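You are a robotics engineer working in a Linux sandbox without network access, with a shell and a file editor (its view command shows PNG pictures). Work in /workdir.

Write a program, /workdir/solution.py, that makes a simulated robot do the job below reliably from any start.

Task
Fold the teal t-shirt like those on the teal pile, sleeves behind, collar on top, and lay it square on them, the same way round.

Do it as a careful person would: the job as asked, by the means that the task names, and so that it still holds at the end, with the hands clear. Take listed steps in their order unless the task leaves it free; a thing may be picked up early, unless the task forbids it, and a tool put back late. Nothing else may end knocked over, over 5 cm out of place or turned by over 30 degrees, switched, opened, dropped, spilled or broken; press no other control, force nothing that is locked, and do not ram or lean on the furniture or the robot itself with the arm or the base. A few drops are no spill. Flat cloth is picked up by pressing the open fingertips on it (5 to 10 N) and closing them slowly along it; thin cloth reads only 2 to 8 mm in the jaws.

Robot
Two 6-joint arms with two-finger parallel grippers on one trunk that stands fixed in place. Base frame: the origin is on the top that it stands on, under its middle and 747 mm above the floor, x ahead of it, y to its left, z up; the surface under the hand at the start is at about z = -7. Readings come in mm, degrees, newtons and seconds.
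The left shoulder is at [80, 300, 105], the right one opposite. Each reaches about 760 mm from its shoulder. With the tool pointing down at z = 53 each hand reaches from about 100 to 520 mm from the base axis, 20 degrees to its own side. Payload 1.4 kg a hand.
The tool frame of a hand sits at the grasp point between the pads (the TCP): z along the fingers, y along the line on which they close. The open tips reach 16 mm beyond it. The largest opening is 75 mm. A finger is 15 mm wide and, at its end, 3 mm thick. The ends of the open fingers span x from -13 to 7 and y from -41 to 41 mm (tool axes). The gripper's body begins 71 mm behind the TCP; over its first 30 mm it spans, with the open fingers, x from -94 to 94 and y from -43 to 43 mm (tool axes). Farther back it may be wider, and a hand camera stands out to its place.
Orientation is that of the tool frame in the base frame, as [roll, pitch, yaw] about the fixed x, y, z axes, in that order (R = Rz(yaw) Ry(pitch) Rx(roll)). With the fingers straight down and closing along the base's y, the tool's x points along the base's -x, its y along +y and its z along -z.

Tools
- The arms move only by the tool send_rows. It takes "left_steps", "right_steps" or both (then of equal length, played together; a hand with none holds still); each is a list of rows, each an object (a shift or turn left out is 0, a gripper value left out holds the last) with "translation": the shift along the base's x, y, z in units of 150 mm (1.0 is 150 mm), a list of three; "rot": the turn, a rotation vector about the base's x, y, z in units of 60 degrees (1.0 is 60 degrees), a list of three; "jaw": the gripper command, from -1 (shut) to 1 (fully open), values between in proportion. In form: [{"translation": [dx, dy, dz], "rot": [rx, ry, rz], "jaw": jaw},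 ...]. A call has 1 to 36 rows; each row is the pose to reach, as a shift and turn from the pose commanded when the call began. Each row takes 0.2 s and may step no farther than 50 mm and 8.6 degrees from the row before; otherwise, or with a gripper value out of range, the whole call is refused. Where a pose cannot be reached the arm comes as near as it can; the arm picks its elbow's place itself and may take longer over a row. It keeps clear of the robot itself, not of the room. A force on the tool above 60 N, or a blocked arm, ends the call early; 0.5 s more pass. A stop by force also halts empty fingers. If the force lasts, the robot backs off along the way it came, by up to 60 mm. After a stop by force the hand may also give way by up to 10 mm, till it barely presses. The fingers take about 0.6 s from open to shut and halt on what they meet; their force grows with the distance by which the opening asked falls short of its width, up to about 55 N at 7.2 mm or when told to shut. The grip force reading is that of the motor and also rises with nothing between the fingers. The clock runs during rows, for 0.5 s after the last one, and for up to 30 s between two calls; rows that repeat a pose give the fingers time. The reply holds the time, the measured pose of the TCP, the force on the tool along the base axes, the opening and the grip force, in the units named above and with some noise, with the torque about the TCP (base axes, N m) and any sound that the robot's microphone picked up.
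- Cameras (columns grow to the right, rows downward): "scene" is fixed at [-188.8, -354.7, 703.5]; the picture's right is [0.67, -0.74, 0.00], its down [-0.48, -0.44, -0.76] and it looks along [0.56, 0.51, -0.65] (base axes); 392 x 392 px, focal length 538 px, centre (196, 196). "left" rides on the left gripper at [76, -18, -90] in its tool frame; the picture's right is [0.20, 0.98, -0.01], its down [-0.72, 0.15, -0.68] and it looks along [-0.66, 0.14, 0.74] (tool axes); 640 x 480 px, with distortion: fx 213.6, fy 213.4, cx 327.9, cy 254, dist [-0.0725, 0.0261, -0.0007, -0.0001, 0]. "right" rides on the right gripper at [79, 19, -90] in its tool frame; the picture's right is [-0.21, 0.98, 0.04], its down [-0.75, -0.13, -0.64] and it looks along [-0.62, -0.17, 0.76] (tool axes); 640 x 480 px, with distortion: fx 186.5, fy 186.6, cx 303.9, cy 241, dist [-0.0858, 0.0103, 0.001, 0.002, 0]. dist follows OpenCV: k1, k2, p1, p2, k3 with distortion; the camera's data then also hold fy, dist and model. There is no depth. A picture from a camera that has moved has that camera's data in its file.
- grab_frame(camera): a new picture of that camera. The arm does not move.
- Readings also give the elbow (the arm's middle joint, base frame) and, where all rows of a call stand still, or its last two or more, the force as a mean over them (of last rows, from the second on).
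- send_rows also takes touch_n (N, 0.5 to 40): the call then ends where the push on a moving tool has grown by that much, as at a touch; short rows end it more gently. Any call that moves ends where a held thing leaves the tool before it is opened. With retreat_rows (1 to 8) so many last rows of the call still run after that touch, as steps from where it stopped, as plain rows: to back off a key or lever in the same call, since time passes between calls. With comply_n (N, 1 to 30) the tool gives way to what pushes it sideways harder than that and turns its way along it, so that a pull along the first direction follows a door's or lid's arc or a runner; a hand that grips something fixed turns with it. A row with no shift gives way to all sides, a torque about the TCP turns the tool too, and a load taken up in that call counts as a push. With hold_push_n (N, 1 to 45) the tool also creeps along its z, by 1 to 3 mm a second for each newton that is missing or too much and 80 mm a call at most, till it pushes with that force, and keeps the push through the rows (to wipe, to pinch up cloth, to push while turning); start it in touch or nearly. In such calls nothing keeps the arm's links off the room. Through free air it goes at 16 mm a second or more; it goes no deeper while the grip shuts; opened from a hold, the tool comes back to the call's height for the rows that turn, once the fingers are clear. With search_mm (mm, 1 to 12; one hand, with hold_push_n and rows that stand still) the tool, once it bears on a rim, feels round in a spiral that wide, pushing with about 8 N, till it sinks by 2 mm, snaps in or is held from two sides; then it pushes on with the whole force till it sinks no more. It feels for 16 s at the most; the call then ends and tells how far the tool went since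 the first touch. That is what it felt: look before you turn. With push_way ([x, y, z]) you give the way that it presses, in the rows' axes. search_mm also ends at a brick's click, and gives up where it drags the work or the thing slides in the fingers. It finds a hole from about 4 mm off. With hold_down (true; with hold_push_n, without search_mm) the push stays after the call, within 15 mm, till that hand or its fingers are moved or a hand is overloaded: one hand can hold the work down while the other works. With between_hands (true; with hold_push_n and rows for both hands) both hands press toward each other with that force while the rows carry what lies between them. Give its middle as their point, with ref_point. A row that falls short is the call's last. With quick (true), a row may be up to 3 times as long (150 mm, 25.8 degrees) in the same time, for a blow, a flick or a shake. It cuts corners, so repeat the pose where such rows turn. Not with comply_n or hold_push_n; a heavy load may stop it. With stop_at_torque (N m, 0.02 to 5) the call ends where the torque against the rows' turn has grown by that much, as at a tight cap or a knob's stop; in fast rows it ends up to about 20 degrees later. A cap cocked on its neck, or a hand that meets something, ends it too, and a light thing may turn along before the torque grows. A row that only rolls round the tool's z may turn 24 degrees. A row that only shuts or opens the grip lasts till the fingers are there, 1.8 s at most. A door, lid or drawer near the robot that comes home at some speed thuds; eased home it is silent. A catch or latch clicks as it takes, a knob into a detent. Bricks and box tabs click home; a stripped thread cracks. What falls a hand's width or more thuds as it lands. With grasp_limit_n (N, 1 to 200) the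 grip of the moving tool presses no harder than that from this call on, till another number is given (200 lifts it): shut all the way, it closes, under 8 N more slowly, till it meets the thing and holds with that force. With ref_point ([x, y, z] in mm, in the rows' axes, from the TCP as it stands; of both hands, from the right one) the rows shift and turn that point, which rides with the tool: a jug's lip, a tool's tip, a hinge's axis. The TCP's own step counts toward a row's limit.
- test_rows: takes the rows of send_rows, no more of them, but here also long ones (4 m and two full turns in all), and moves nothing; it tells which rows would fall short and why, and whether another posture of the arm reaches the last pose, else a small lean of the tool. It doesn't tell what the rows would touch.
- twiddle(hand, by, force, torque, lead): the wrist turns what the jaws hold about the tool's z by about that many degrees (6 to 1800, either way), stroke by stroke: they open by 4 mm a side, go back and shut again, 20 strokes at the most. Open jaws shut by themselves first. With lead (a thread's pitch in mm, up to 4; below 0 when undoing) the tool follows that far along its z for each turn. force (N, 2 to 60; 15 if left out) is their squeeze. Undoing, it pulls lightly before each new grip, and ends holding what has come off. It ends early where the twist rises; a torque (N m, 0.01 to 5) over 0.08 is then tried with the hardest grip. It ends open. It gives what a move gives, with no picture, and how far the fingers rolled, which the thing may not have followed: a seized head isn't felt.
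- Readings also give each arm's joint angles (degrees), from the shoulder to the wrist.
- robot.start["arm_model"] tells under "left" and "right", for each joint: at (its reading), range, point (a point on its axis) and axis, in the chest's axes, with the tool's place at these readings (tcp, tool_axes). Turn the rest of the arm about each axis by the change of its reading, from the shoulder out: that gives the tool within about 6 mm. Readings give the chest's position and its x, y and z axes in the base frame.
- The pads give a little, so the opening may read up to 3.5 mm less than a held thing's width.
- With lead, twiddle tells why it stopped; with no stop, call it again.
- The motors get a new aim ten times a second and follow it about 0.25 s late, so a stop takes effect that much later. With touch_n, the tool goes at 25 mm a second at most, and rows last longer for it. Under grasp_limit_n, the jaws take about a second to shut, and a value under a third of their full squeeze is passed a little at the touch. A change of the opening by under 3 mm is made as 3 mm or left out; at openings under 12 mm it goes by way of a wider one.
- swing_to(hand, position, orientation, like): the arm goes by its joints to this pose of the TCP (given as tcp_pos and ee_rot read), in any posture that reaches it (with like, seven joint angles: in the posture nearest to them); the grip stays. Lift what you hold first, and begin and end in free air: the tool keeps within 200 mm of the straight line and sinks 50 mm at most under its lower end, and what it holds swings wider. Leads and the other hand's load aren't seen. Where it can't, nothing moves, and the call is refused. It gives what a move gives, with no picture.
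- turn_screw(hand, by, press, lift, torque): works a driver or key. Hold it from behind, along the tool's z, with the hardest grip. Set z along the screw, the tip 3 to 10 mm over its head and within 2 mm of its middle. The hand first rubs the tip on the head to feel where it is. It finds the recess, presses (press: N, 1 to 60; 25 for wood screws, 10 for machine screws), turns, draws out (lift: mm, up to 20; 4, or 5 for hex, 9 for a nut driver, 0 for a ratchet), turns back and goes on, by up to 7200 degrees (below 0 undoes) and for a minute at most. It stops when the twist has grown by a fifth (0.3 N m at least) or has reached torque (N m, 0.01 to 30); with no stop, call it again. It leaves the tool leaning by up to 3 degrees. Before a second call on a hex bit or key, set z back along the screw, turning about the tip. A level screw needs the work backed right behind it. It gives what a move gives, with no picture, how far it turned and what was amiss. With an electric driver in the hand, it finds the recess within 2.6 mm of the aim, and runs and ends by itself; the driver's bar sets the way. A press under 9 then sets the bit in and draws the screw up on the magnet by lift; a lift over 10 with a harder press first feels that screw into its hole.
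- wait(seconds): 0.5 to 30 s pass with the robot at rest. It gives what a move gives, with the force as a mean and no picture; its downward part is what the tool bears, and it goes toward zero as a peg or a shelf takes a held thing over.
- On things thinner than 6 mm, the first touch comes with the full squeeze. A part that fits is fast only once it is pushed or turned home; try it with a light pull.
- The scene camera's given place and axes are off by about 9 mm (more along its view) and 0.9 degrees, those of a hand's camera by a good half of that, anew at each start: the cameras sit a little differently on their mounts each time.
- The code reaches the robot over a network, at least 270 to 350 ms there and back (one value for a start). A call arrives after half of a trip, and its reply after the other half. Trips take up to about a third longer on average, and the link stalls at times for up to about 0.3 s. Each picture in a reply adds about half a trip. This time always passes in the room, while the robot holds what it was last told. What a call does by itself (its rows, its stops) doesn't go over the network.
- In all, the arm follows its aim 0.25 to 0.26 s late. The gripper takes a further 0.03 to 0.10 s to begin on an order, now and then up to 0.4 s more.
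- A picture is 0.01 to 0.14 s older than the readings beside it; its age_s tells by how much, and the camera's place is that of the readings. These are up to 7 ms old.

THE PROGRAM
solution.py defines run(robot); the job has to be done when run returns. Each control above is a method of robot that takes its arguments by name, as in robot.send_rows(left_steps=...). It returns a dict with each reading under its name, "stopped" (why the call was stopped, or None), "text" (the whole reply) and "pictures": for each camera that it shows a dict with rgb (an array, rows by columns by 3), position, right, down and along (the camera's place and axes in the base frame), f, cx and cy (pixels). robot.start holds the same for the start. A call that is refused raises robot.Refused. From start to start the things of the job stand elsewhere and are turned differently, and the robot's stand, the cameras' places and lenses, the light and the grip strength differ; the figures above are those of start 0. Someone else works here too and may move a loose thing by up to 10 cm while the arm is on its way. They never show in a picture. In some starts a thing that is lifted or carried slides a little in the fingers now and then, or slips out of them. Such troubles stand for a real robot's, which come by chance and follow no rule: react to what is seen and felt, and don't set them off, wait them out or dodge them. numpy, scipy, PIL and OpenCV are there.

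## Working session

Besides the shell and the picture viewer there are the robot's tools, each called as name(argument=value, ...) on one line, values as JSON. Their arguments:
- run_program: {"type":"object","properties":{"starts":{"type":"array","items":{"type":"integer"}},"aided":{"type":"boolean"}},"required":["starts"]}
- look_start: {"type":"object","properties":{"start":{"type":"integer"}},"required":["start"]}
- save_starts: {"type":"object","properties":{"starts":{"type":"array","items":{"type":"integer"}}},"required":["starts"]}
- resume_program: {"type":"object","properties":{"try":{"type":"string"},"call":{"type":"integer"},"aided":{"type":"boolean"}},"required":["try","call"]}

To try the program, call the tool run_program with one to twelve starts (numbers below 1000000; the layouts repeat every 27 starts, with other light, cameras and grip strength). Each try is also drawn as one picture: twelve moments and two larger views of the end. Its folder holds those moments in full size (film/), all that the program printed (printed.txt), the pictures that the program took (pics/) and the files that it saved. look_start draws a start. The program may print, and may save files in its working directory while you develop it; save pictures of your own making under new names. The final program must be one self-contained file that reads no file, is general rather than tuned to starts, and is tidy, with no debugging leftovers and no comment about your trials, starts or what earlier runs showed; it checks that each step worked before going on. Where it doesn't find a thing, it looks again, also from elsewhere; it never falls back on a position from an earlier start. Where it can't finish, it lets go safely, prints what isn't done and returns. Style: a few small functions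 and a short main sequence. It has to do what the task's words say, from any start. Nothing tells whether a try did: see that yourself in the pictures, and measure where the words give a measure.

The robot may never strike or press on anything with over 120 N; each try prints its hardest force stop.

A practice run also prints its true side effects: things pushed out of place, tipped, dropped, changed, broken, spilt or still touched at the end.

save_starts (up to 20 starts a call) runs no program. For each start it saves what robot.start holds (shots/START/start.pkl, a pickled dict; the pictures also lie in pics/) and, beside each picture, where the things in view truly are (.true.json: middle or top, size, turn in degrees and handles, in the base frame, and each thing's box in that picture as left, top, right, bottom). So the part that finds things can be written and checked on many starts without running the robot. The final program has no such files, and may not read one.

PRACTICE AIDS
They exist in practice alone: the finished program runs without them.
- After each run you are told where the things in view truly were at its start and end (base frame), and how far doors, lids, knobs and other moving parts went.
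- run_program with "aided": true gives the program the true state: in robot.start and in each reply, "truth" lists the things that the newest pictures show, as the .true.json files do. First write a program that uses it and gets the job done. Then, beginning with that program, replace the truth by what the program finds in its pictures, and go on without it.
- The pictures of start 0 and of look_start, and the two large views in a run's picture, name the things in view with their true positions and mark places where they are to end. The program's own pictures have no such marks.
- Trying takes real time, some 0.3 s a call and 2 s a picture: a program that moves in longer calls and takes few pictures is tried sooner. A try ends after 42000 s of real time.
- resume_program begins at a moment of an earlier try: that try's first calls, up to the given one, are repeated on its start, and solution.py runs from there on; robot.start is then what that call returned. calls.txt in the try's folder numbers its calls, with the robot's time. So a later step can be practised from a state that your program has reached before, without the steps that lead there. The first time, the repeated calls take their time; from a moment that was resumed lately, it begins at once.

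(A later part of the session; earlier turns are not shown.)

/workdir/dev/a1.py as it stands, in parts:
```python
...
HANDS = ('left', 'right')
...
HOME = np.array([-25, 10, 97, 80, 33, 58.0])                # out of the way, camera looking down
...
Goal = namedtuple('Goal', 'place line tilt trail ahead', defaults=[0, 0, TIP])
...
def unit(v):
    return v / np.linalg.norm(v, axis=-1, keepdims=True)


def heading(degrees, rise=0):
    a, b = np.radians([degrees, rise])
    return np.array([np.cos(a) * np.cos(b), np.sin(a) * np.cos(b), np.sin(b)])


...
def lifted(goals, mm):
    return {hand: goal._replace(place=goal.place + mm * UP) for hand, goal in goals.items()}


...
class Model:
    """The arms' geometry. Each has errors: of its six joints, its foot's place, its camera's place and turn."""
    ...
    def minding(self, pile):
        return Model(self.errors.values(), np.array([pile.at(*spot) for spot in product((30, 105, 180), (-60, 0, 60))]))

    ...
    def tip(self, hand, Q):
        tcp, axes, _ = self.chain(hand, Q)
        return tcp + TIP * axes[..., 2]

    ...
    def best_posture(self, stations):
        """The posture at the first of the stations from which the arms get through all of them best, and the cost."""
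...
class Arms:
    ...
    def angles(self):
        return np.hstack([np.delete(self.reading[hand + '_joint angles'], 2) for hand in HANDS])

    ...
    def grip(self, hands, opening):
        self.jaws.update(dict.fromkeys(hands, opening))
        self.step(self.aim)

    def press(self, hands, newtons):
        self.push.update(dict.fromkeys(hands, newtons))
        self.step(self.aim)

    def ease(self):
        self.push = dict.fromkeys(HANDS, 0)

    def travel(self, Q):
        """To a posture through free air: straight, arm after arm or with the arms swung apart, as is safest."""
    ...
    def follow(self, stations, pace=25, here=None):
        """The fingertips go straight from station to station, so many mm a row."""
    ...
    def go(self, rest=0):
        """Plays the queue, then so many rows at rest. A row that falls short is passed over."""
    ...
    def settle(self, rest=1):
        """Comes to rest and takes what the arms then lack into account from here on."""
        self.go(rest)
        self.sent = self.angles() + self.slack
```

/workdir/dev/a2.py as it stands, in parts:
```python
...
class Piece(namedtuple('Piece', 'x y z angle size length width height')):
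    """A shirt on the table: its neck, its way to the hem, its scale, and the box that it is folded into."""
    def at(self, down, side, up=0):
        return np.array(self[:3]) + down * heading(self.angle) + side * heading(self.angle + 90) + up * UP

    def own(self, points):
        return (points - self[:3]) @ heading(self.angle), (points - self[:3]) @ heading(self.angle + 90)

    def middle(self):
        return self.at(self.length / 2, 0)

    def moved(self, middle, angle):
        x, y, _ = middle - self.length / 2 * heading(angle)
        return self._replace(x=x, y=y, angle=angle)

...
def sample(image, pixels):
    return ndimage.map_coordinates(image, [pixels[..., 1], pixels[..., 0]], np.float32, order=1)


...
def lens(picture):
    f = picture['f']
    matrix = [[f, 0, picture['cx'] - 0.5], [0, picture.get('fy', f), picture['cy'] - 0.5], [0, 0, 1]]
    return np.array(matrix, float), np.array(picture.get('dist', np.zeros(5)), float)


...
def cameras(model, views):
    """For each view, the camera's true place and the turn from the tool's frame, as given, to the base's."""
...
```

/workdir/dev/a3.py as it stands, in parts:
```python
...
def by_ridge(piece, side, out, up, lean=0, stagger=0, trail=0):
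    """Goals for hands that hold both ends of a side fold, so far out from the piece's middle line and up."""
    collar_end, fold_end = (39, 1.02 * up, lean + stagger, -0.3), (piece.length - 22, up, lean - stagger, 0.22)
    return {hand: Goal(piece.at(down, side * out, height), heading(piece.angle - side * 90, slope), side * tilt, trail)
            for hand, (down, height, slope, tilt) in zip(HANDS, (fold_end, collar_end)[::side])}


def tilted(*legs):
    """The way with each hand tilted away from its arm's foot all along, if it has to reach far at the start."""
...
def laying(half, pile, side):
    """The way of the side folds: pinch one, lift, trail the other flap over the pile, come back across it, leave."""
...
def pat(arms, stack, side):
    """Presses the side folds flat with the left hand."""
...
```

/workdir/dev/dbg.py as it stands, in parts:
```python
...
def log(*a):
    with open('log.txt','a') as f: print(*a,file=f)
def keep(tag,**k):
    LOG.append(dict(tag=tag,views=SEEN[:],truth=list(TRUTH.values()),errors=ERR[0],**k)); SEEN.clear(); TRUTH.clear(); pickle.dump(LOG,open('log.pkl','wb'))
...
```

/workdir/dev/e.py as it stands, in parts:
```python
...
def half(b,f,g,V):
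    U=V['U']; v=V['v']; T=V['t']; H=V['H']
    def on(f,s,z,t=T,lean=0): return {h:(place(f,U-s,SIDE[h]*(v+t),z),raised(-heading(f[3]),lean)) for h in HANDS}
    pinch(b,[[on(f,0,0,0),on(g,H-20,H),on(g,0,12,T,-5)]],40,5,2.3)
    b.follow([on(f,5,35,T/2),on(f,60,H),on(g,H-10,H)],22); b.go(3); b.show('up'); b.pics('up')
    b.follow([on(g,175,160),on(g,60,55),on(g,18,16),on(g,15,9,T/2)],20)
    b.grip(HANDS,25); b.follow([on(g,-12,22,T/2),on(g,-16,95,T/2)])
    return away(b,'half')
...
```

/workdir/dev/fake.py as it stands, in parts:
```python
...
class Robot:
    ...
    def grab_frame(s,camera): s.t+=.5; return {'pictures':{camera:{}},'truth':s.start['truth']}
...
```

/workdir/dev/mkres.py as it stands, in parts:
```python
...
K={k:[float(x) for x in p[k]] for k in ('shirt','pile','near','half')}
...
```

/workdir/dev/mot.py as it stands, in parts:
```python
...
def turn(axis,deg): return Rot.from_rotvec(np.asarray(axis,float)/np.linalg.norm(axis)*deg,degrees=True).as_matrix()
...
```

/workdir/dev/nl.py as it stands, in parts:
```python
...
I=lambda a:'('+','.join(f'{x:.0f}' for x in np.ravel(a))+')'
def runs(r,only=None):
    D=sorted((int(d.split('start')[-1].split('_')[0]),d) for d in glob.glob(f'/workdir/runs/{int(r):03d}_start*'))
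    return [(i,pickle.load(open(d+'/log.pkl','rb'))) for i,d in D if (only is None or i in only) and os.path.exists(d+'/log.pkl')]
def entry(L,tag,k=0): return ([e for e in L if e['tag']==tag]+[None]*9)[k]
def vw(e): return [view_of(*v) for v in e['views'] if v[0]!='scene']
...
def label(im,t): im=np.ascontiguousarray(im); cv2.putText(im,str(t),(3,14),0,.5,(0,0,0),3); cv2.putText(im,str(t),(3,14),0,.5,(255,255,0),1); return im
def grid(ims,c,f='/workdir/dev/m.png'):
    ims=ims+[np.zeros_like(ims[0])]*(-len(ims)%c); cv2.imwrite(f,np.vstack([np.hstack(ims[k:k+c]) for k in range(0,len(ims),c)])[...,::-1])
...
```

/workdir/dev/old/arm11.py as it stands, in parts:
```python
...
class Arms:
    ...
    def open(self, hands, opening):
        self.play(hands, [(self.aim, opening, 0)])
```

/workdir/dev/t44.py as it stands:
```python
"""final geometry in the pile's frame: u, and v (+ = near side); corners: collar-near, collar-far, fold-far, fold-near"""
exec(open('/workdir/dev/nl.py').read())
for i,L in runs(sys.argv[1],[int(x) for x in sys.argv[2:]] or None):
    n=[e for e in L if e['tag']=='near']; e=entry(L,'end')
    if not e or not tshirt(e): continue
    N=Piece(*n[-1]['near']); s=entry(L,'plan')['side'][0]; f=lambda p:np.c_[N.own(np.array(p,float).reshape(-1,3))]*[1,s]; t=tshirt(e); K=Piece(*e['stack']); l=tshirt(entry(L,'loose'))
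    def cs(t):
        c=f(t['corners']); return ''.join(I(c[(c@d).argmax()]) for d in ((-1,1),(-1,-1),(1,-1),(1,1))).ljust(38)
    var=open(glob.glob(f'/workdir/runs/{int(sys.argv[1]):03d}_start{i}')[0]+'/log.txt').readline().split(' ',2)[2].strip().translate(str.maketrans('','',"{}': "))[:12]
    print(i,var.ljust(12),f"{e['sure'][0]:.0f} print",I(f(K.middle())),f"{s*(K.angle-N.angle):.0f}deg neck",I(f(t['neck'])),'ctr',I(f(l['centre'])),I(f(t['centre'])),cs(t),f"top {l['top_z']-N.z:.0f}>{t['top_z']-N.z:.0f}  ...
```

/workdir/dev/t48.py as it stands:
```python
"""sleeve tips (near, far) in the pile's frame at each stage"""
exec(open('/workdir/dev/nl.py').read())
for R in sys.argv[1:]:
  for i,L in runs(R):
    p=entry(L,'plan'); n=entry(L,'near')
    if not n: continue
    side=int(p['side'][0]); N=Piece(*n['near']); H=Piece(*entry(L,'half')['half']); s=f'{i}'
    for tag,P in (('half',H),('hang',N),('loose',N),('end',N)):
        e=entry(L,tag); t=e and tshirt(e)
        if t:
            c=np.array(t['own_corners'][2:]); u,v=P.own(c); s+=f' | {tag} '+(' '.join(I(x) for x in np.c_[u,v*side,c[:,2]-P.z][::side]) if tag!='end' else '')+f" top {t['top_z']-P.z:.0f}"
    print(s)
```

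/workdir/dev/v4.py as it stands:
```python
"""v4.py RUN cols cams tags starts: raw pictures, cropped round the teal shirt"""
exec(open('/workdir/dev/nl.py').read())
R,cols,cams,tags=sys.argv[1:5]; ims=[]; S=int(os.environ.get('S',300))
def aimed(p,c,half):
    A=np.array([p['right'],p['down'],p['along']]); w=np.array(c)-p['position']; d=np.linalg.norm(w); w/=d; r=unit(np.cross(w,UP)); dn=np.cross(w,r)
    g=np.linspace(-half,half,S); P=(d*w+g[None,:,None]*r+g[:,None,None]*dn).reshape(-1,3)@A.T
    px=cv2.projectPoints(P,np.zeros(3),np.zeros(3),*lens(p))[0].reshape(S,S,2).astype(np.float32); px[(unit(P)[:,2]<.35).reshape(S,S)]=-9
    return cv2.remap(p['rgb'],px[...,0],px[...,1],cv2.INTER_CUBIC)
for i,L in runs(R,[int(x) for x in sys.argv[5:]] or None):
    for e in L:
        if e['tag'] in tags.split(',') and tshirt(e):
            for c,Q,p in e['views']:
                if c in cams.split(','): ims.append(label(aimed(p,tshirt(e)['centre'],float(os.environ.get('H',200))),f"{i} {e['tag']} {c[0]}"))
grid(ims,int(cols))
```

View /workdir/dev/m.png

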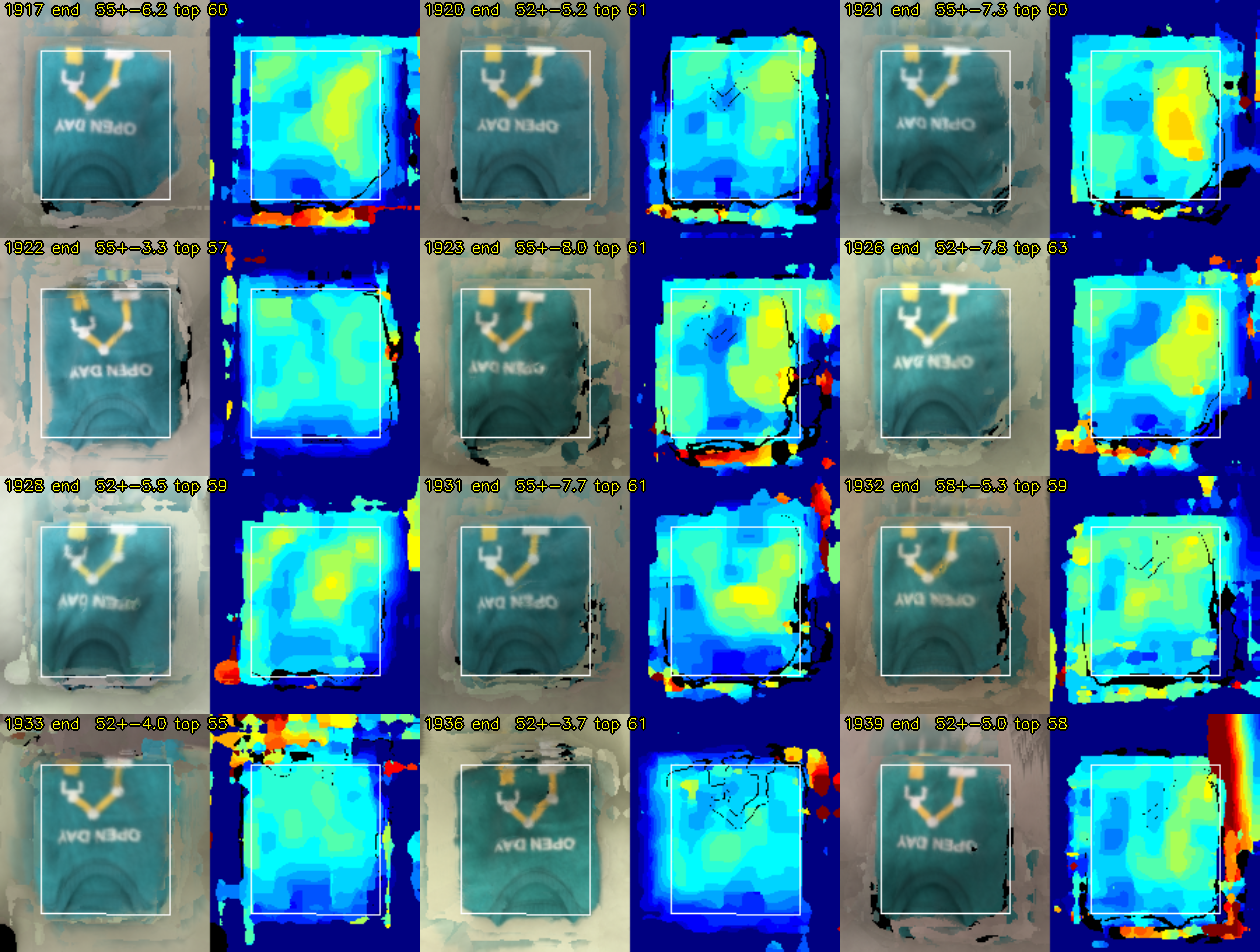

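```bash
cd /workdir/dev && export OMP_NUM_THREADS=1 && S=315 H=170 python3 v4.py 29 4 left,right end 1917 1920 && cp m.png m1.png && python3 t60.py 29 >/dev/null && cp m.png m2.png; cat t60.py
```

```text
"""t60.py RUN [tag]: silhouettes of pile (before) and stack in the pile's frame -> extents, picture"""
exec(open('/workdir/dev/nl.py').read())
def hull(e,N,zs):
    M=Model(e['errors']); W=vw(e); U,Vv=np.meshgrid(np.arange(280,-60,-2.),np.arange(160,-160,-2.),indexing='ij'); out=np.zeros(U.shape,bool)
    for z in zs:
        P=N.at(U[...,None],Vv[...,None],z); no=np.zeros(U.shape); yes=np.zeros(U.shape)
        for v,place,turn in zip(W,*cameras(M,W)):
            a=unit(P-place).reshape(-1,3)@turn@v.axes; px=cv2.projectPoints(a,np.zeros(3),np.zeros(3),*lens(v.picture))[0][:,0]
            c=(sample(v.colours,px)*(a[:,2]>.45)).reshape(U.shape); no+=(c>.005)&(c<.5); yes+=c>=.5
        out|=(no<1)&(yes>=2)
    out=ndimage.binary_opening(ndimage.binary_fill_holes(ndimage.binary_closing(out,iterations=8)),iterations=2); lab,_=ndimage.label(out); out=lab==lab[100,80]
    return out,U,Vv
def ext(h,U,Vv,s):
    v=s*Vv[h]; u=U[h]; r=cv2.minAreaRect(np.c_[u,v].astype(np.float32)); a=(r[2]+45)%90-45
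    return np.array([u.min(),u.max(),v.min(),v.max()]),h.sum()*4/np.ptp(u)/np.ptp(v),a
if __name__=='__main__':
  ims=[]
  for i,L in runs(sys.argv[1],[int(x) for x in sys.argv[3:]] or None):
    n=[e for e in L if e['tag']=='near'][-1:]; e=entry(L,(sys.argv+['end'])[2])
    if not e: continue
    N=Piece(*n[0]['near']); s=entry(L,'plan')['side'][0]; h,U,Vv=hull(e,N,(30,38,46)); E,fill,a=ext(h,U,Vv,s); im=np.zeros(h.shape+(3,),np.uint8); im[...,1]=h*160; txt=''
    if n[0]['views']:
        p,_,_=hull(n[0],N,(10,18,26)); Ep,fp,ap=ext(p,U,Vv,s); im[...,2]=p*255; txt=f'pile {I(Ep)} {fp:.2f} diff {I(E-Ep)} size {I(np.diff(E)[::2]-np.diff(Ep)[::2])}'
    im=cv2.resize(im,None,fx=1.25,fy=1.25); box=dict(u=(-60,280),v=(-160,160),s=1.6); t=tshirt(e)
    if t: mark(im,N,t['corners'],(255,0,0),**box,line=False); mark(im,N,t['own_corners']+[t['neck']],(255,255,0),**box,line=False)
    for t in tpiles(e)[:1]: mark(im,N,t['corners'],(255,255,255),**box,line=False)
    print(i,f'stack {I(E)} {I(np.diff(E)[::2])} fill {fill:.2f} {a:.0f}deg',txt); ims.append(label(im,i))
  grid(ims,4)
```

View /workdir/dev/m1.png

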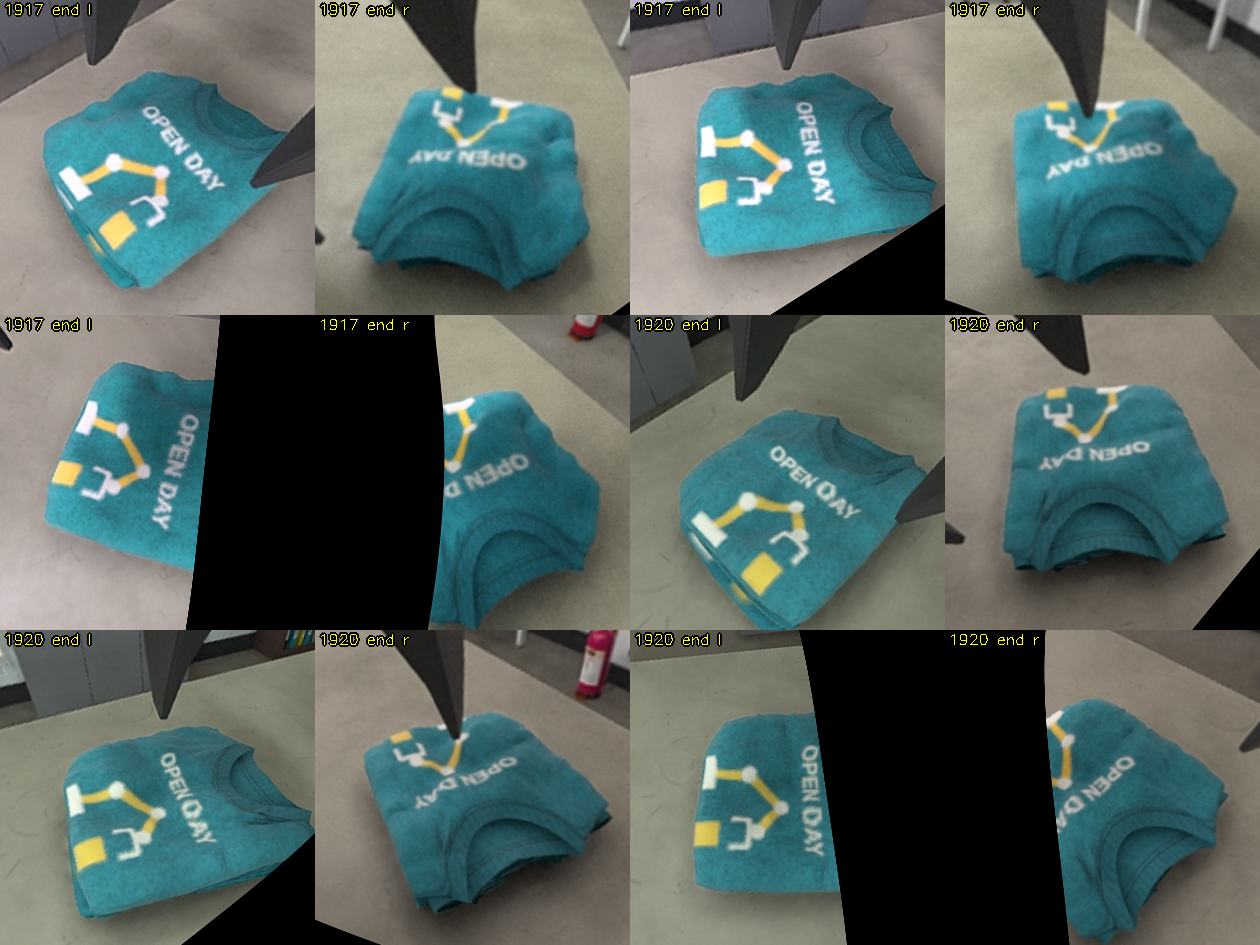

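View /workdir/dev/m2.png

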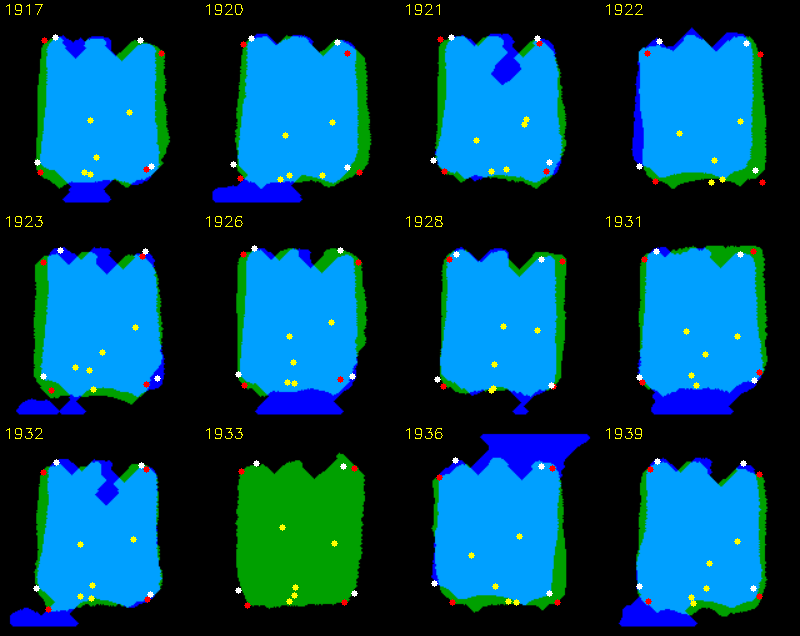

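```bash
cd /workdir/dev && export OMP_NUM_THREADS=1 && cat > t65.py <<'E'
"""per view: camera v and the silhouette's v-extents at a given height"""
exec(open('/workdir/dev/nl.py').read())
def edges(M,v,N,z,s):
    U,Vv=np.meshgrid(np.arange(30,200,4.),np.arange(-160,161,1.),indexing='ij'); (place,),(turn,)=cameras(M,[v])
    a=unit(N.at(U[...,None],s*Vv[...,None],z)-place).reshape(-1,3)@turn@v.axes; px=cv2.projectPoints(a,np.zeros(3),np.zeros(3),*lens(v.picture))[0][:,0]
    c=(sample(v.colours,px)*(a[:,2]>.45)).reshape(U.shape); light=(c>.005)&(c<.5); out=[]
    for sg in (-1,1):
        r=[]
        for row,t in zip(light[:,160::sg],c[:,160::sg]>=.5):
            k=np.flatnonzero(row[70:])
            if len(k) and t[70+k[0]-5:70+k[0]].any(): r.append(np.flatnonzero(t[:70+k[0]])[-1]+.5)
        out.append(sg*np.percentile(r,[50,97]) if len(r)>25 else [np.nan]*2)
    return s*N.own(place)[1],out
for i,L in runs(sys.argv[1],[int(x) for x in sys.argv[2:]] or None):
    n=[e for e in L if e['tag']=='near'][-1]; N=Piece(*n['near']); s=entry(L,'plan')['side'][0]
    for e,z in ((n,20),(entry(L,'end'),40)):
        M=Model(e['errors']); R=sorted([edges(M,v,N,z,s) for v in vw(e)[-6:]],key=lambda r:r[0])
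        print(i,e['tag'].ljust(4),'far',*[f'{c:.0f}:{I(o[0])}' for c,o in R if o[0][0]==o[0][0]][:3],'| near',*[f'{c:.0f}:{I(o[1])}' for c,o in R[::-1] if o[1][0]==o[1][0]][:3])
E
python3 t65.py 29; python3 - <<'E'
import pickle
L=pickle.load(open('/workdir/runs/029_start1917/log.pkl','rb'))
for e in L:
    if e['tag']=='end':
        for t in e['truth']:
            if 'shirt' in t['name']: print(t)
E
```

```text
1917 near far -13:(-84,-86) 80:(-92,-94) 84:(-94,-94) | near 172:(90,102) 129:(87,98) 91:(86,92)
1917 end  far -9:(-100,-106) 89:(-106,-110) 93:(-106,-110) | near 178:(102,106) 143:(100,102) 100:(100,102)
1920 near far 29:(-86,-88) 100:(-94,-94) 115:(-90,-94) | near 134:(93,101) 116:(90,99) 29:(96,98)
1920 end  far 21:(-100,-106) 99:(-106,-108) 116:(-106,-110) | near 139:(99,102) 116:(98,100) 21:(100,102)
1921 near far 6:(-84,-84) 95:(-90,-92) 101:(-88,-89) | near 191:(94,107) 142:(94,105) 108:(88,98)
1921 end  far 14:(-92,-98) 102:(-98,-104) 114:(-96,-102) | near 202:(104,113) 161:(102,107) 115:(100,102)
1922 near far 27:(-100,-104) 81:(-100,-104) 116:(-104,-108) | near 224:(88,94) 160:(86,90) 140:(86,88)
1922 end  far 42:(-92,-94) 92:(-94,-96) 129:(-94,-100) | near 226:(104,106) 145:(104,107) 42:(98,104)
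1923 near far 11:(-86,-88) 103:(-96,-98) 119:(-96,-98) | near 126:(89,98) 119:(86,94) 94:(88,92)
1923 end  far 12:(-88,-94) 106:(-92,-96) 119:(-94,-98) | near 195:(108,110) 132:(108,110) 119:(104,106)
1926 near far -12:(-86,-86) 91:(-88,-92) 94:(-96,-97) | near 187:(94,104) 146:(92,102) 94:(90,96)
1926 end  far -10:(-96,-102) 93:(-102,-106) 94:(-108,-110) | near 185:(104,108) 150:(102,104) 94:(102,103)
1928 near far -23:(-86,-86) 73:(-94,-96) 78:(-94,-96) | near 187:(92,102) 141:(88,99) 102:(88,98)
1928 end  far -11:(-98,-102) 78:(-102,-114) 91:(-104,-114) | near 202:(102,108) 158:(94,102) 117:(94,100)
1931 near far 11:(-84,-88) 87:(-90,-92) 87:(-92,-94) | near 151:(96,104) 98:(90,96) 87:(90,99)
1931 end  far 4:(-96,-98) 83:(-100,-104) 86:(-100,-104) | near 183:(102,110) 148:(102,104) 96:(96,98)
1932 near far 28:(-84,-86) 94:(-88,-91) 121:(-94,-96) | near 185:(92,106) 135:(88,100) 125:(86,99)
1932 end  far 24:(-86,-88) 94:(-90,-90) 122:(-92,-96) | near 136:(100,102) 124:(102,104) 94:(102,104)
1933 near far | near
1933 end  far -109:(-94,-96) -10:(-94,-98) 44:(-94,-99) | near 252:(107,112) 201:(100,104) 187:(102,102)
1936 near far 33:(-96,-104) 70:(-98,-107) 113:(-102,-108) | near 218:(94,101) 138:(94,98) 113:(90,94)
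1936 end  far 31:(-102,-104) 72:(-104,-108) 119:(-104,-109) | near 144:(104,110) 119:(100,106) 31:(100,106)
1939 near far 31:(-84,-86) 104:(-90,-92) 104:(-86,-90) | near 168:(88,105) 133:(86,100) 104:(88,99)
1939 end  far 27:(-96,-100) 91:(-100,-104) 106:(-100,-104) | near 166:(98,105) 137:(96,100) 113:(96,100)
{'name': 'teal t-shirt', 'centre': [361.0, 187.0, 31.0], 'corners': [[296.0, 303.0, 25.0], [250.0, 98.0, 22.0], [416.0, 71.0, 31.0], [476.0, 248.0, 33.0]], 'top_z': 52.0, 'own_corners': [[342.0, 104.0, 25.0], [319.0, 85.0, 26.0], [407.0, 165.0, 37.0], [344.0, 164.0, 22.0]], 'lies_open': 0.29, 'neck': [327.0, 79.0, 31.0]}
{'name': 'folded teal t-shirt', 'centre': [357.0, 179.0, 14.0], 'corners': [[313.0, 306.0, 16.0], [248.0, 114.0, 6.0], [426.0, 73.0, 6.0], [446.0, 275.0, 8.0]], 'top_z': 28.0}
{'name': 'folded teal t-shirt', 'centre': [362.0, 185.0, -1.0], 'corners': [[325.0, 315.0, -6.0], [250.0, 125.0, 6.0], [426.0, 75.0, 5.0], [458.0, 277.0, 2.0]], 'top_z': 8.0}
```

```bash
cd /workdir/dev && export OMP_NUM_THREADS=1; f=$(ls -d ../runs/024_start* | head -1); grep -n -A16 "^def laying" $f/solution.py; grep -n "^VARIANTS\|^V *=" -A3 $f/solution.py | cut -c1-600; python3 t44.py 24 | cut -c1-20,95-; python3 t48.py 24; cat v7.py
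```

```text
610:def laying(half, pile, side):
611-    """The way of the side folds: pinch one, lift, lay the other flap on the pile, come back over it, leave."""
612-    top = Piece(*pile.at(2, 3 + side * V['mid'], pile.height), *pile[3:])._replace(length=half.length)
613-    edge, skew = pile.width / 2, V['skew']
614-    flap = 167 * half.size - edge - 10
615-    hang, end = edge + V['wide'] - PINCH / 2 - 3 + 167 * half.size, edge - 17
616-    over = [(flap - edge + 12 - V['land'], hang + 12, 45), (-edge - 28 - V['land'] / 2, hang - flap - 25, 50)]
617-    back = [(-40, 100, 45), (end - 42, 52, 35), (end - 12, 28, 35, skew), (end, 15, 35, skew)]
618-    away = [(end + 32, 32, 35, skew), (end + 45, 95, 35, skew)]
619-    return tilted([by_ridge(half, side, edge + V['wide'], 0)],
620-                  [by_ridge(half, side, edge - 6, 35), by_ridge(half, side, 20, 170, 15), by_ridge(top, side, *V['first'], 45)],
621-                  *[[by_ridge(top, side, *spot) for spot in leg] for leg in (V['via'] + over[:1], over[1:], back[:2], back[2:], away)])
622-
623-
624-def drawing(pile, near, across):
625-    """The way of the left hand that slides the pile by its top; the cloth lags behind the fingers."""
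626-    shift, turn = near.middle() - pile.middle(), 1.1 * (near.angle - pile.angle)
575:V = dict(mid=19, skew=3, wide=4, land=45, first=(70, 310), via=[], slide=30, H=250, uc=39, uf=22, t2=0, longer=5, F2=10, least=3.9, drag=25)
576-
577-
578-def by_waist(shirt, down, up, taut=8):
--
904:VARIANTS={11: {'land': 45}, 12: {'land': 45}, 16: {'land': 45}, 21: {'land': 45}, 14: {'first': (98, 308), 'via': [(15, 305, 45)]}, 20: {'first': (98, 308), 'via': [(15, 305, 45)]}, 17: {'first': (98, 308), 'via': [(15, 305, 45)]}, 5: {'first': (98, 308), 'via': [(15, 305, 45)]}, 15: {'via': [(-5, 306, 45)]}, 18: {'via': [(-5, 306, 45)]}, 22: {'via': [(-5, 306, 45)]}, 24: {'via': [(-5, 306, 45)]}}
905-_run=run
906-def run(robot):
907-    import traceback
1085 first(98,308 96,-104)(204,113)    top 68>56 z 39 open 0.33 pile (100,4) hems (8,41)(41,-18)(88,3)(76,-22)
1091 land45       96,-111)(205,99)     top 65>56 z 37 open 0.32 pile (95,-2) hems (28,-27)(20,36)(90,-37)(110,-20)
1092 land45       95(242,-139)(213,104)    top 64>52 z 30 open 0.34 pile (102,-1) hems (61,-83)(10,29)(97,-47)(143,-54)
1094 first(98,308 94110)(213,92)      top 84>66 z 38 open 0.31 pile (103,1) hems (65,12)(23,24)(112,-15)(100,-28)
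1095 via[(-5,306, 95140)(215,100)      top 77>64 z 38 open 0.33 pile (104,5) hems (84,7)(22,24)(101,-42)(139,-19)
1096 land45       9502)(209,99)      top 65>57 z 38 open 0.3 pile (100,0) hems (41,-8)(10,23)(98,-36)(130,20)
1097 first(98,308 935,-62)(208,94)      top 77>62 z 39 open 0.29 pile (100,5) hems (27,5)(1,52)(83,-34)(52,-18)
1098 via[(-5,306, 958,-93)(205,100)     top 87>74 z 41 open 0.29 pile (101,7) hems (25,8)(11,49)(85,-28)(91,-0)
1100 first(98,308 9508,-121)(211,92)     top 61>51 z 35 open 0.32 pile (102,-2) hems (41,-16)(1,23)(77,-40)(102,-19)
1101 land45       96-106)(218,86)      top 81>57 z 36 open 0.31 pile (105,-2) hems (29,-32)(9,19)(106,-52)(110,-2)
1102 via[(-5,306, 986,-115)(213,91)      top 61>52 z 34 open 0.32 pile (106,2) hems (51,-15)(3,41)(94,-45)(116,-20)
1104 via[(-5,306, 95-74)(214,101)      top 82>65 z 35 open 0.3 pile (110,3) hems (42,16)(13,33)(119,-15)(90,0)
1085 | half (104,198,3) (107,-178,3) top 27 | hang (80,149,208) (83,92,34) top 354 | loose (78,-20,47) (89,3,32) top 68 | end  top 56
1091 | half (112,172,-0) (104,-172,-0) top 22 | hang (71,90,208) (65,27,50) top 361 | loose (90,-36,49) (111,-20,32) top 65 | end  top 56
1092 | half (113,185,-3) (117,-181,-3) top 23 | hang (80,89,211) (103,35,43) top 360 | loose (99,-47,36) (144,-54,36) top 64 | end  top 52
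1094 | half (117,192,-1) (100,-175,-1) top 20 | hang (91,155,205) (82,58,46) top 358 | loose (111,-8,59) (100,-27,33) top 84 | end  top 66
1095 | half (126,183,2) (118,-166,2) top 27 | hang (86,109,199) (102,14,42) top 356 | loose (100,-37,52) (140,-17,32) top 77 | end  top 64
1096 | half (112,195,-0) (43,-178,2) top 42 | hang (85,133,211) (117,16,40) top 347 | loose (98,-32,48) (130,20,39) top 65 | end  top 57
1097 | half (104,176,-1) (61,-175,1) top 20 | hang (72,119,205) (52,79,50) top 364 | loose (83,-32,56) (53,-18,28) top 77 | end  top 62
1098 | half (104,177,1) (66,-193,4) top 38 | hang (78,106,207) (77,28,49) top 358 | loose (85,-25,58) (91,1,30) top 87 | end  top 74
1100 | half (126,189,-1) (115,-183,-1) top 23 | hang (71,114,207) (78,66,45) top 359 | loose (77,-39,42) (102,-19,31) top 61 | end  top 51
1101 | half (129,192,-2) (122,-239,-2) top 24 | hang (95,111,206) (71,28,43) top 353 | loose (107,-50,46) (111,-2,29) top 81 | end  top 57
1102 | half (124,183,-2) (114,-194,-2) top 23 | hang (95,98,199) (100,43,44) top 358 | loose (95,-44,41) (117,-20,28) top 61 | end  top 52
1104 | half (99,187,3) (104,-178,-3) top 22 | hang (105,99,207) (71,24,41) top 351 | loose (121,-12,47) (90,2,29) top 82 | end  top 65
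"""v7.py RUN cols tags which(0 collar,1 fold) starts: hand camera view aimed at the pile"""
exec(open('/workdir/dev/v4.py').read().split('for i,L')[0].replace('R,cols,cams,tags','R,cols,tags,which'))
for i,L in runs(R,[int(x) for x in sys.argv[5:]] or None):
    side=int(entry(L,'plan')['side'][0]); N=Piece(*entry(L,'near')['near']); cam=HANDS[::-side][int(which)]
    for e in L:
        if e['tag'] in tags.split(','):
            for c,Q,p in e['views']:
                if c==cam:
                    A=Model(e['errors']).chain(c,Q)[1]; z=A[:,2]
                    ims.append(label(aimed(p,N.at(30+150*int(which),side*30,50),float(os.environ.get('H',110))),f"{i} {e['tag']} {c[0]} lean {np.degrees(np.arctan2(-side*z@heading(N.angle+90),-z[2])):.0f}"))
grid(ims,int(cols))
```

```bash
cd /workdir/dev && cat mkres.py; ls -t *.py | head -20; grep -E '^(loose|end|laid|near)' ../runs/028_start1899/log.txt | cut -c1-120; sed -n 85,112p ../runs/028_start1899/calls.txt | tr '\n' ';'
```

```text
"""mkres.py RUN START body.py: solution.py for resume_program, with the logged model and pieces"""
exec(open('/workdir/dev/nl.py').read())
(i,L),=runs(sys.argv[1],[int(sys.argv[2])]); p=entry(L,'plan')
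K={k:[float(x) for x in p[k]] for k in ('shirt','pile','near','half')}
for tag,k in (('half','half'),('near','near'),('end','stack')):
    if entry(L,tag): K[k+'2']=[float(x) for x in entry(L,tag)[k]]
s=''.join(open(f'/workdir/dev/{f}.py').read() for f in ('a1','a2','a3','dbg'))
s+=f"\nK={{k:Piece(*v) for k,v in {K}.items()}}; ERR[0]=np.array({p['errors'].tolist()})\n"+open(sys.argv[3]).read()
s+="""
def run(robot):
    import traceback
    try: arms=Arms(Spy(robot)); arms.model=Model(ERR[0]); body(arms)
    except Exception: log(traceback.format_exc()); print('crash')
"""
open('/workdir/solution.py','w').write(s)
t65.py
t64.py
var.py
a3.py
a2.py
a1.py
t63.py
b1.py
mkres.py
t62.py
t61.py
t60.py
t44.py
t53.py
t48.py
t51.py
t52.py
t50.py
t49.py
fake.py
near 577 near (351,72,-5,79,1,212,184,32) sure (97)
laid 1232 199.2 | l (300,278,45) err (5,1,4) Fz 1.9 gap 5.2 | r (272,126,45) err (5,0,8) Fz 3.2 gap 4.0 | slant 33.3 33.
loose 1297 202.7 | l (256,286,125) err (2,2,1) Fz -2.1 gap 27.2 | r (228,134,127) err (-8,5,-11) Fz -3.2 gap 26.8 | slan
end 1824 stack (351,76,-5,80,1,215,184,54) sure (93)
85 199.2 s send_rows;86 199.5 s grab_frame;87 200.0 s grab_frame;88 200.4 s grab_frame;89 202.7 s send_rows;90 202.9 s grab_frame;91 203.3 s grab_frame;92 203.8 s grab_frame;93 209.9 s send_rows;94 213.1 s send_rows;95 217.2 s send_rows;96 221.3 s send_rows;97 225.4 s send_rows;98 229.7 s send_rows;99 233.6 s send_rows;100 237.5 s send_rows;101 241.4 s send_rows;102 247.7 s send_rows;103 250.9 s send_rows;104 251.2 s grab_frame;105 251.6 s grab_frame;106 255.7 s send_rows;107 255.9 s grab_frame;108 256.4 s grab_frame;109 260.2 s send_rows;110 260.5 s grab_frame;111 260.9 s grab_frame;112 268.1 s send_rows;
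```

```bash
cd /workdir/dev && cat > b2.py <<'E'
V={'skew':3}
def body(arms):
    N=K['near2']; stack=N._replace(height=N.height+16,length=215); arms.model=arms.model.minding(N)
    def report(tag,cam='scene'):
        r=arms.robot.grab_frame(camera=cam); t=[t for t in r['truth'] if t['name']=='teal t-shirt']
        if t:
            t=t[0]; c=np.array(t['corners']); log(tag,'top',round(t['top_z']-N.z),'z',round(t['centre'][2]-N.z),'ctr',I(N.own(np.array(t['centre']))),'open',t['lies_open'],*[I(x) for x in np.c_[np.c_[N.own(c)],c[:,2]-N.z]])
        keep(tag)
    def one(down,out,F,rest=1):
        goals={'left':Goal(stack.at(down,out,stack.height),heading(stack.angle))}
        arms.follow([lifted(goals,55)]); arms.follow([lifted(goals,-12)],14); arms.press(goals,F); arms.go(rest)
        z=arms.model.tip('left',arms.angles()); f=arms.reading['left_contact_force'][2]; arms.ease(); arms.follow([lifted(goals,55)]); arms.go(1); report(f'pat {down} {out} {F}N at {I(N.own(z))} z {z[2]-N.z:.0f} F {f}')
    spots=[{'left':Goal(stack.at(d,o,stack.height),heading(stack.angle))} for o,d in product((-42,-72,38,70),(168,66))]
    arms.jaws['left']=52; arms.travel(arms.model.best_posture([lifted(spots[0],75)]+spots[::3])[0]); arms.go(); report('start')
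    for o,d in product((-42,-72),(168,66)): one(d,o,9)
    for o,d in product((-86,),(175,66)): one(d,o,9)
    for o,d in product((-15,-45,-72),(143,)): one(d,o,9)
    for o,d in product((-45,-72),(168,100)): one(d,o,20,5)
    for o in (-40,-65,-80):
        g=[{'left':Goal(stack.at(d,o,36),heading(stack.angle))} for d in (70,190)]
        arms.follow([lifted(g[0],55)]); arms.follow(g,14); arms.follow([lifted(g[1],60)]); arms.go(1); report(f'iron {o}')
    arms.travel(np.tile(HOME,2)); arms.go(1); report('final')
E
python3 mkres.py 28 1899 b2.py
```

```text
(no output)
```

resume_program(try="028_start1899", call=92, aided=true)

```text
start 1899: the program ran to its end; ended at 306 s after 50 calls; force stops 0; side effects: od pile was pushed out of place; picture: runs/030_start1899/film.png
truly, at the start (base frame, mm): teal t-shirt middle [392.0, -12.0, -2.0], its own corners (two of the hem, then the upper outer ends) [[638.0, -156.0, -2.0], [607.0, 175.0, -2.0], [254.0, 229.0, -1.0], [301.0, -273.0, -1.0]], the middle of its top edge [190.0, -30.0, -2.0], 100% lying open; folded teal t-shirt middle [357.0, 432.0, 26.0]; folded teal t-shirt middle [366.0, 433.0, 6.0]
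truly, at the end (base frame, mm): teal t-shirt middle [395.0, 349.0, 39.0], its own corners (two of the hem, then the upper outer ends) [[440.0, 280.0, 28.0], [437.0, 255.0, 30.0], [446.0, 360.0, 43.0], [406.0, 310.0, 25.0]], the middle of its top edge [462.0, 280.0, 38.0], 25% lying open; folded teal t-shirt middle [383.0, 318.0, 20.0]; folded teal t-shirt middle [382.0, 326.0, 4.0]
```

```bash
cd /workdir/runs; d=$(ls -td 0* | head -1); echo $d; cat $d/log.txt
```

```text
030_start1899
start top 87 z 52 ctr (117,4) open 0.26 (217,88,52) (4,87,50) (16,-77,50) (220,-62,61)
pat 168 -42 9N at (171,-41) z 32 F 7.5 top 76 z 48 ctr (119,0) open 0.26 (218,84,53) (6,80,51) (19,-80,49) (219,-69,42)
pat 66 -42 9N at (68,-41) z 32 F 8.0 top 70 z 46 ctr (118,-1) open 0.26 (218,82,56) (5,79,50) (18,-84,37) (218,-72,41)
pat 168 -72 9N at (173,-68) z 29 F 8.0 top 71 z 46 ctr (119,-4) open 0.26 (218,79,56) (5,77,40) (19,-87,35) (218,-73,36)
pat 66 -72 9N at (71,-70) z 27 F 8.7 top 70 z 45 ctr (118,-6) open 0.26 (217,76,58) (5,76,40) (19,-88,31) (218,-76,38)
pat 175 -86 9N at (180,-88) z 25 F 4.4 top 70 z 45 ctr (118,-8) open 0.26 (218,73,59) (5,76,41) (19,-90,28) (224,-73,39)
pat 66 -86 9N at (69,-81) z 25 F 8.5 top 69 z 45 ctr (118,-10) open 0.26 (216,71,48) (5,74,41) (18,-91,27) (223,-75,39)
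pat 143 -15 9N at (147,-13) z 34 F 10.1 top 69 z 44 ctr (119,-11) open 0.26 (217,69,48) (6,73,42) (19,-90,26) (224,-76,39)
pat 143 -45 9N at (147,-41) z 34 F 10.2 top 66 z 44 ctr (118,-12) open 0.26 (217,68,49) (6,73,42) (19,-91,26) (224,-78,39)
pat 143 -72 9N at (147,-66) z 29 F 9.9 top 66 z 44 ctr (118,-13) open 0.26 (217,68,49) (6,72,42) (20,-92,24) (224,-79,37)
pat 168 -45 20N at (172,-40) z 22 F 17.3 top 66 z 44 ctr (120,-15) open 0.26 (219,67,48) (7,70,43) (24,-94,23) (224,-80,35)
pat 100 -45 20N at (103,-41) z 24 F 18.4 top 67 z 44 ctr (120,-15) open 0.26 (219,67,50) (7,70,43) (23,-94,22) (225,-81,35)
pat 168 -72 20N at (172,-69) z 21 F 14.7 top 67 z 44 ctr (120,-17) open 0.26 (219,65,50) (7,66,44) (26,-96,21) (225,-83,31)
pat 100 -72 20N at (105,-67) z 24 F 14.5 top 67 z 43 ctr (120,-20) open 0.26 (218,63,51) (7,65,44) (21,-94,28) (223,-85,31)
iron -40 top 67 z 44 ctr (208,-21) open 0.25 (320,-67,27) (289,79,46) (81,34,46) (127,-114,22)
iron -65 top 68 z 44 ctr (260,-6) open 0.25 (377,-9,24) (296,116,46) (123,-12,49) (234,-120,39)
iron -80 top 67 z 44 ctr (281,7) open 0.25 (396,33,24) (289,134,46) (147,-28,48) (259,-112,53)
final top 67 z 44 ctr (281,7) open 0.25 (396,33,24) (289,134,46) (147,-28,48) (259,-112,53)
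```

```bash
cd /workdir/dev; grep -E '^(shut|hang)' ../runs/029_start1932/log.txt | cut -c1-60; sed -n 70,82p ../runs/029_start1932/calls.txt | tr '\n' ';'
cat > b3.py <<'E'
def body(arms):
    N=K['near2']; half=K['half2']; side=1; arms.model=arms.model.minding(N); arms.jaws=dict.fromkeys(HANDS,0)
    def report(tag,cams=('scene',)):
        for cam in cams: r=arms.robot.grab_frame(camera=cam)
        t=[t for t in r['truth'] if t['name']=='teal t-shirt']
        if t:
            t=t[0]; f=lambda c:[I(x) for x in np.c_[np.c_[N.own(np.array(c))],np.array(c)[:,2]-N.z]]
            log(tag.ljust(14),'top',round(t['top_z']-N.z),'own',*f(t['own_corners']),'neck',*f([t['neck']]),'corners',*f(t['corners']),t['lies_open'])
        keep(tag)
    top=Piece(*N.at(0,3+V['mid']*side,N.height),*N[3:])._replace(length=half.length); skewed=top.moved(top.middle(),top.angle-V['skew']*side)
    way=laying(half,N,side); end=89-15
    back=[(-40,100,45),(end-42,52,35),(end-12,28,35),(end,15,35)] if 'back' not in V else V['back']
    spots=V['path']+back
    way=tilted(way[0],way[1][:2],*[[by_ridge(skewed if 0<k<len(V['path']) else top,side,*at)] for k,at in enumerate(spots)],[by_ridge(top,side,*at) for at in [(end+32,32,35),(end+45,95,35)]])
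    arms.follow(way[1],22,way[0][-1])
    for k,at in enumerate(spots):
        arms.follow(way[k+2],15 if k else 22,way[k+1][-1]); arms.settle(1 if k else 3); report(f'{at[0]},{at[1]}',('right','scene'))
    arms.grip(HANDS,27); arms.follow(way[-1]); arms.go(); report('loose',('right','scene'))
    if V.get('pat'):
        pat(arms,N._replace(height=N.height+16,length=215),side); arms.travel(np.tile(HOME,2)); arms.go(); report('end',('right','scene'))
E
cat > r.sh <<'E'
#!/bin/bash
# r.sh RUN START "V dict"
cd /workdir/dev; (echo "V=$3"; cat b3.py) > /tmp/b.py; python3 mkres.py $1 $2 /tmp/b.py
E
chmod +x r.sh; ./r.sh 29 1932 "dict(mid=15,skew=4,path=[(70,310,45,10),(41,287,47,7,13),(12,264,48,3,25),(-17,242,50,0,38),(-64,208,50,0,25),(-112,174,50,0,13),(-159,140,50)])"
cat > v8.py <<'E'
"""v8.py RUN baseRUN cam cols: fixed-aim crops of a resume test"""
import sys; sys.argv+=['']*3
exec(open('/workdir/dev/v4.py').read().split('for i,L')[0].replace('R,cols,cams,tags','R,B,cam,cols'))
for i,L in runs(R):
    (_,LB),=runs(B,[i]); N=Piece(*entry(LB,'near')['near'])
    for e in L:
        for c,Q,p in e['views']:
            if c==cam: ims.append(label(aimed(p,N.at(100,0,float(os.environ.get('Z',100))),float(os.environ.get('H',170))),e['tag']))
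grid(ims,int(cols))
E
```

```text
shut 351 93.0 | l (287,125,-5) err (-1,-1,3) Fz 13.8 gap 3.9
shut 707 178.6 | l (377,6,-4) err (10,-6,4) Fz 14.5 gap 6.2 
hang 882 186.9 | l (340,271,335) err (-4,-2,-8) Fz 4.2 gap 5
70 170.0 s send_rows;71 170.3 s grab_frame;72 170.8 s grab_frame;73 172.9 s send_rows;74 174.5 s send_rows;75 178.6 s send_rows;76 178.9 s grab_frame;77 179.4 s grab_frame;78 186.9 s send_rows;79 187.3 s grab_frame;80 187.8 s grab_frame;81 188.2 s grab_frame;82 191.1 s send_rows;
```

resume_program(try="029_start1932", call=77, aided=true)

```text
start 1932: the program ran to its end; ended at 221 s after 37 calls; force stops 0; side effects: od pile was pushed out of place; picture: runs/031_start1932/film.png
truly, at the start (base frame, mm): teal t-shirt middle [299.0, -16.0, -5.0], its own corners (two of the hem, then the upper outer ends) [[546.0, -158.0, -5.0], [512.0, 173.0, -5.0], [159.0, 223.0, -4.0], [211.0, -279.0, -4.0]], the middle of its top edge [97.0, -37.0, -5.0], 100% lying open; folded teal t-shirt middle [392.0, 394.0, 23.0]; folded teal t-shirt middle [400.0, 391.0, 3.0]
truly, at the end (base frame, mm): teal t-shirt middle [409.0, 181.0, 41.0], its own corners (two of the hem, then the upper outer ends) [[389.0, 101.0, 27.0], [364.0, 78.0, 29.0], [463.0, 157.0, 46.0], [410.0, 151.0, 21.0]], the middle of its top edge [393.0, 76.0, 33.0], 27% lying open; folded teal t-shirt middle [412.0, 173.0, 19.0]; folded teal t-shirt middle [418.0, 180.0, 2.0]
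```

```bash
cd /workdir/runs; d=$(ls -td 0* | head -1); echo $d; cat $d/log.txt; cd ../dev; S=315 python3 v8.py 31 29 scene 4
```

```text
031_start1932
!!STOP 184.2 None right hand out of reach, approached as far as the arm can: row 17 (row 17: joint 4 at its end (1 is at the shoulder); short by 11.0 mm and 1.0 degrees)
70,310         top 358 own (5,115,114) (5,89,313) (79,101,202) (67,43,47) neck (-3,73,299) corners (206,93,346) (10,124,111) (-20,70,247) (188,25,134) 0.11
41,287         top 337 own (23,99,89) (13,73,288) (93,81,181) (70,24,37) neck (4,58,276) corners (208,60,273) (29,109,86) (-11,61,223) (191,-10,116) 0.11
12,264         top 311 own (16,68,61) (9,42,261) (88,53,154) (73,8,32) neck (-0,26,248) corners (201,34,247) (22,77,59) (-17,25,196) (187,-32,88) 0.1
-17,242        top 292 own (28,35,39) (12,14,227) (100,18,126) (80,3,32) neck (5,-5,214) corners (203,6,231) (-8,25,268) (-9,-15,161) (196,-54,69) 0.1
-64,208        top 262 own (31,24,37) (14,-36,188) (105,-28,91) (81,3,32) neck (7,-55,174) corners (178,13,46) (36,34,39) (-7,-65,123) (194,-77,230) 0.14
-112,174       top 228 own (30,25,37) (5,-79,175) (86,-57,71) (80,4,32) neck (-2,-97,159) corners (180,6,39) (32,30,47) (-17,-96,196) (191,-127,161) 0.19
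-159,140       top 188 own (22,10,47) (0,-129,130) (84,-75,52) (81,3,32) neck (-6,-142,114) corners (182,3,39) (22,10,47) (-21,-146,151) (187,-168,155) 0.25
-40,100        top 144 own (22,11,47) (9,-39,81) (84,-75,51) (80,4,32) neck (3,-59,71) corners (182,4,39) (22,11,47) (-15,-101,44) (202,-116,53) 0.19
32,52          top 105 own (27,21,37) (10,25,38) (89,-64,49) (80,4,30) neck (3,-9,49) corners (198,53,96) (-12,59,75) (8,-92,53) (202,-89,75) 0.23
62,28          top 88 own (29,22,37) (5,40,39) (91,-51,53) (80,5,30) neck (4,11,43) corners (198,82,71) (-11,81,59) (-4,-69,50) (215,-60,49) 0.25
74,15          top 87 own (29,26,35) (5,50,37) (91,-42,55) (80,8,29) neck (5,21,42) corners (199,94,57) (-11,92,50) (-1,-64,44) (215,-55,51) 0.26
loose          top 87 own (28,24,35) (3,46,37) (91,-45,54) (80,7,29) neck (4,17,41) corners (200,99,54) (-14,89,42) (-1,-65,42) (214,-58,50) 0.27
```

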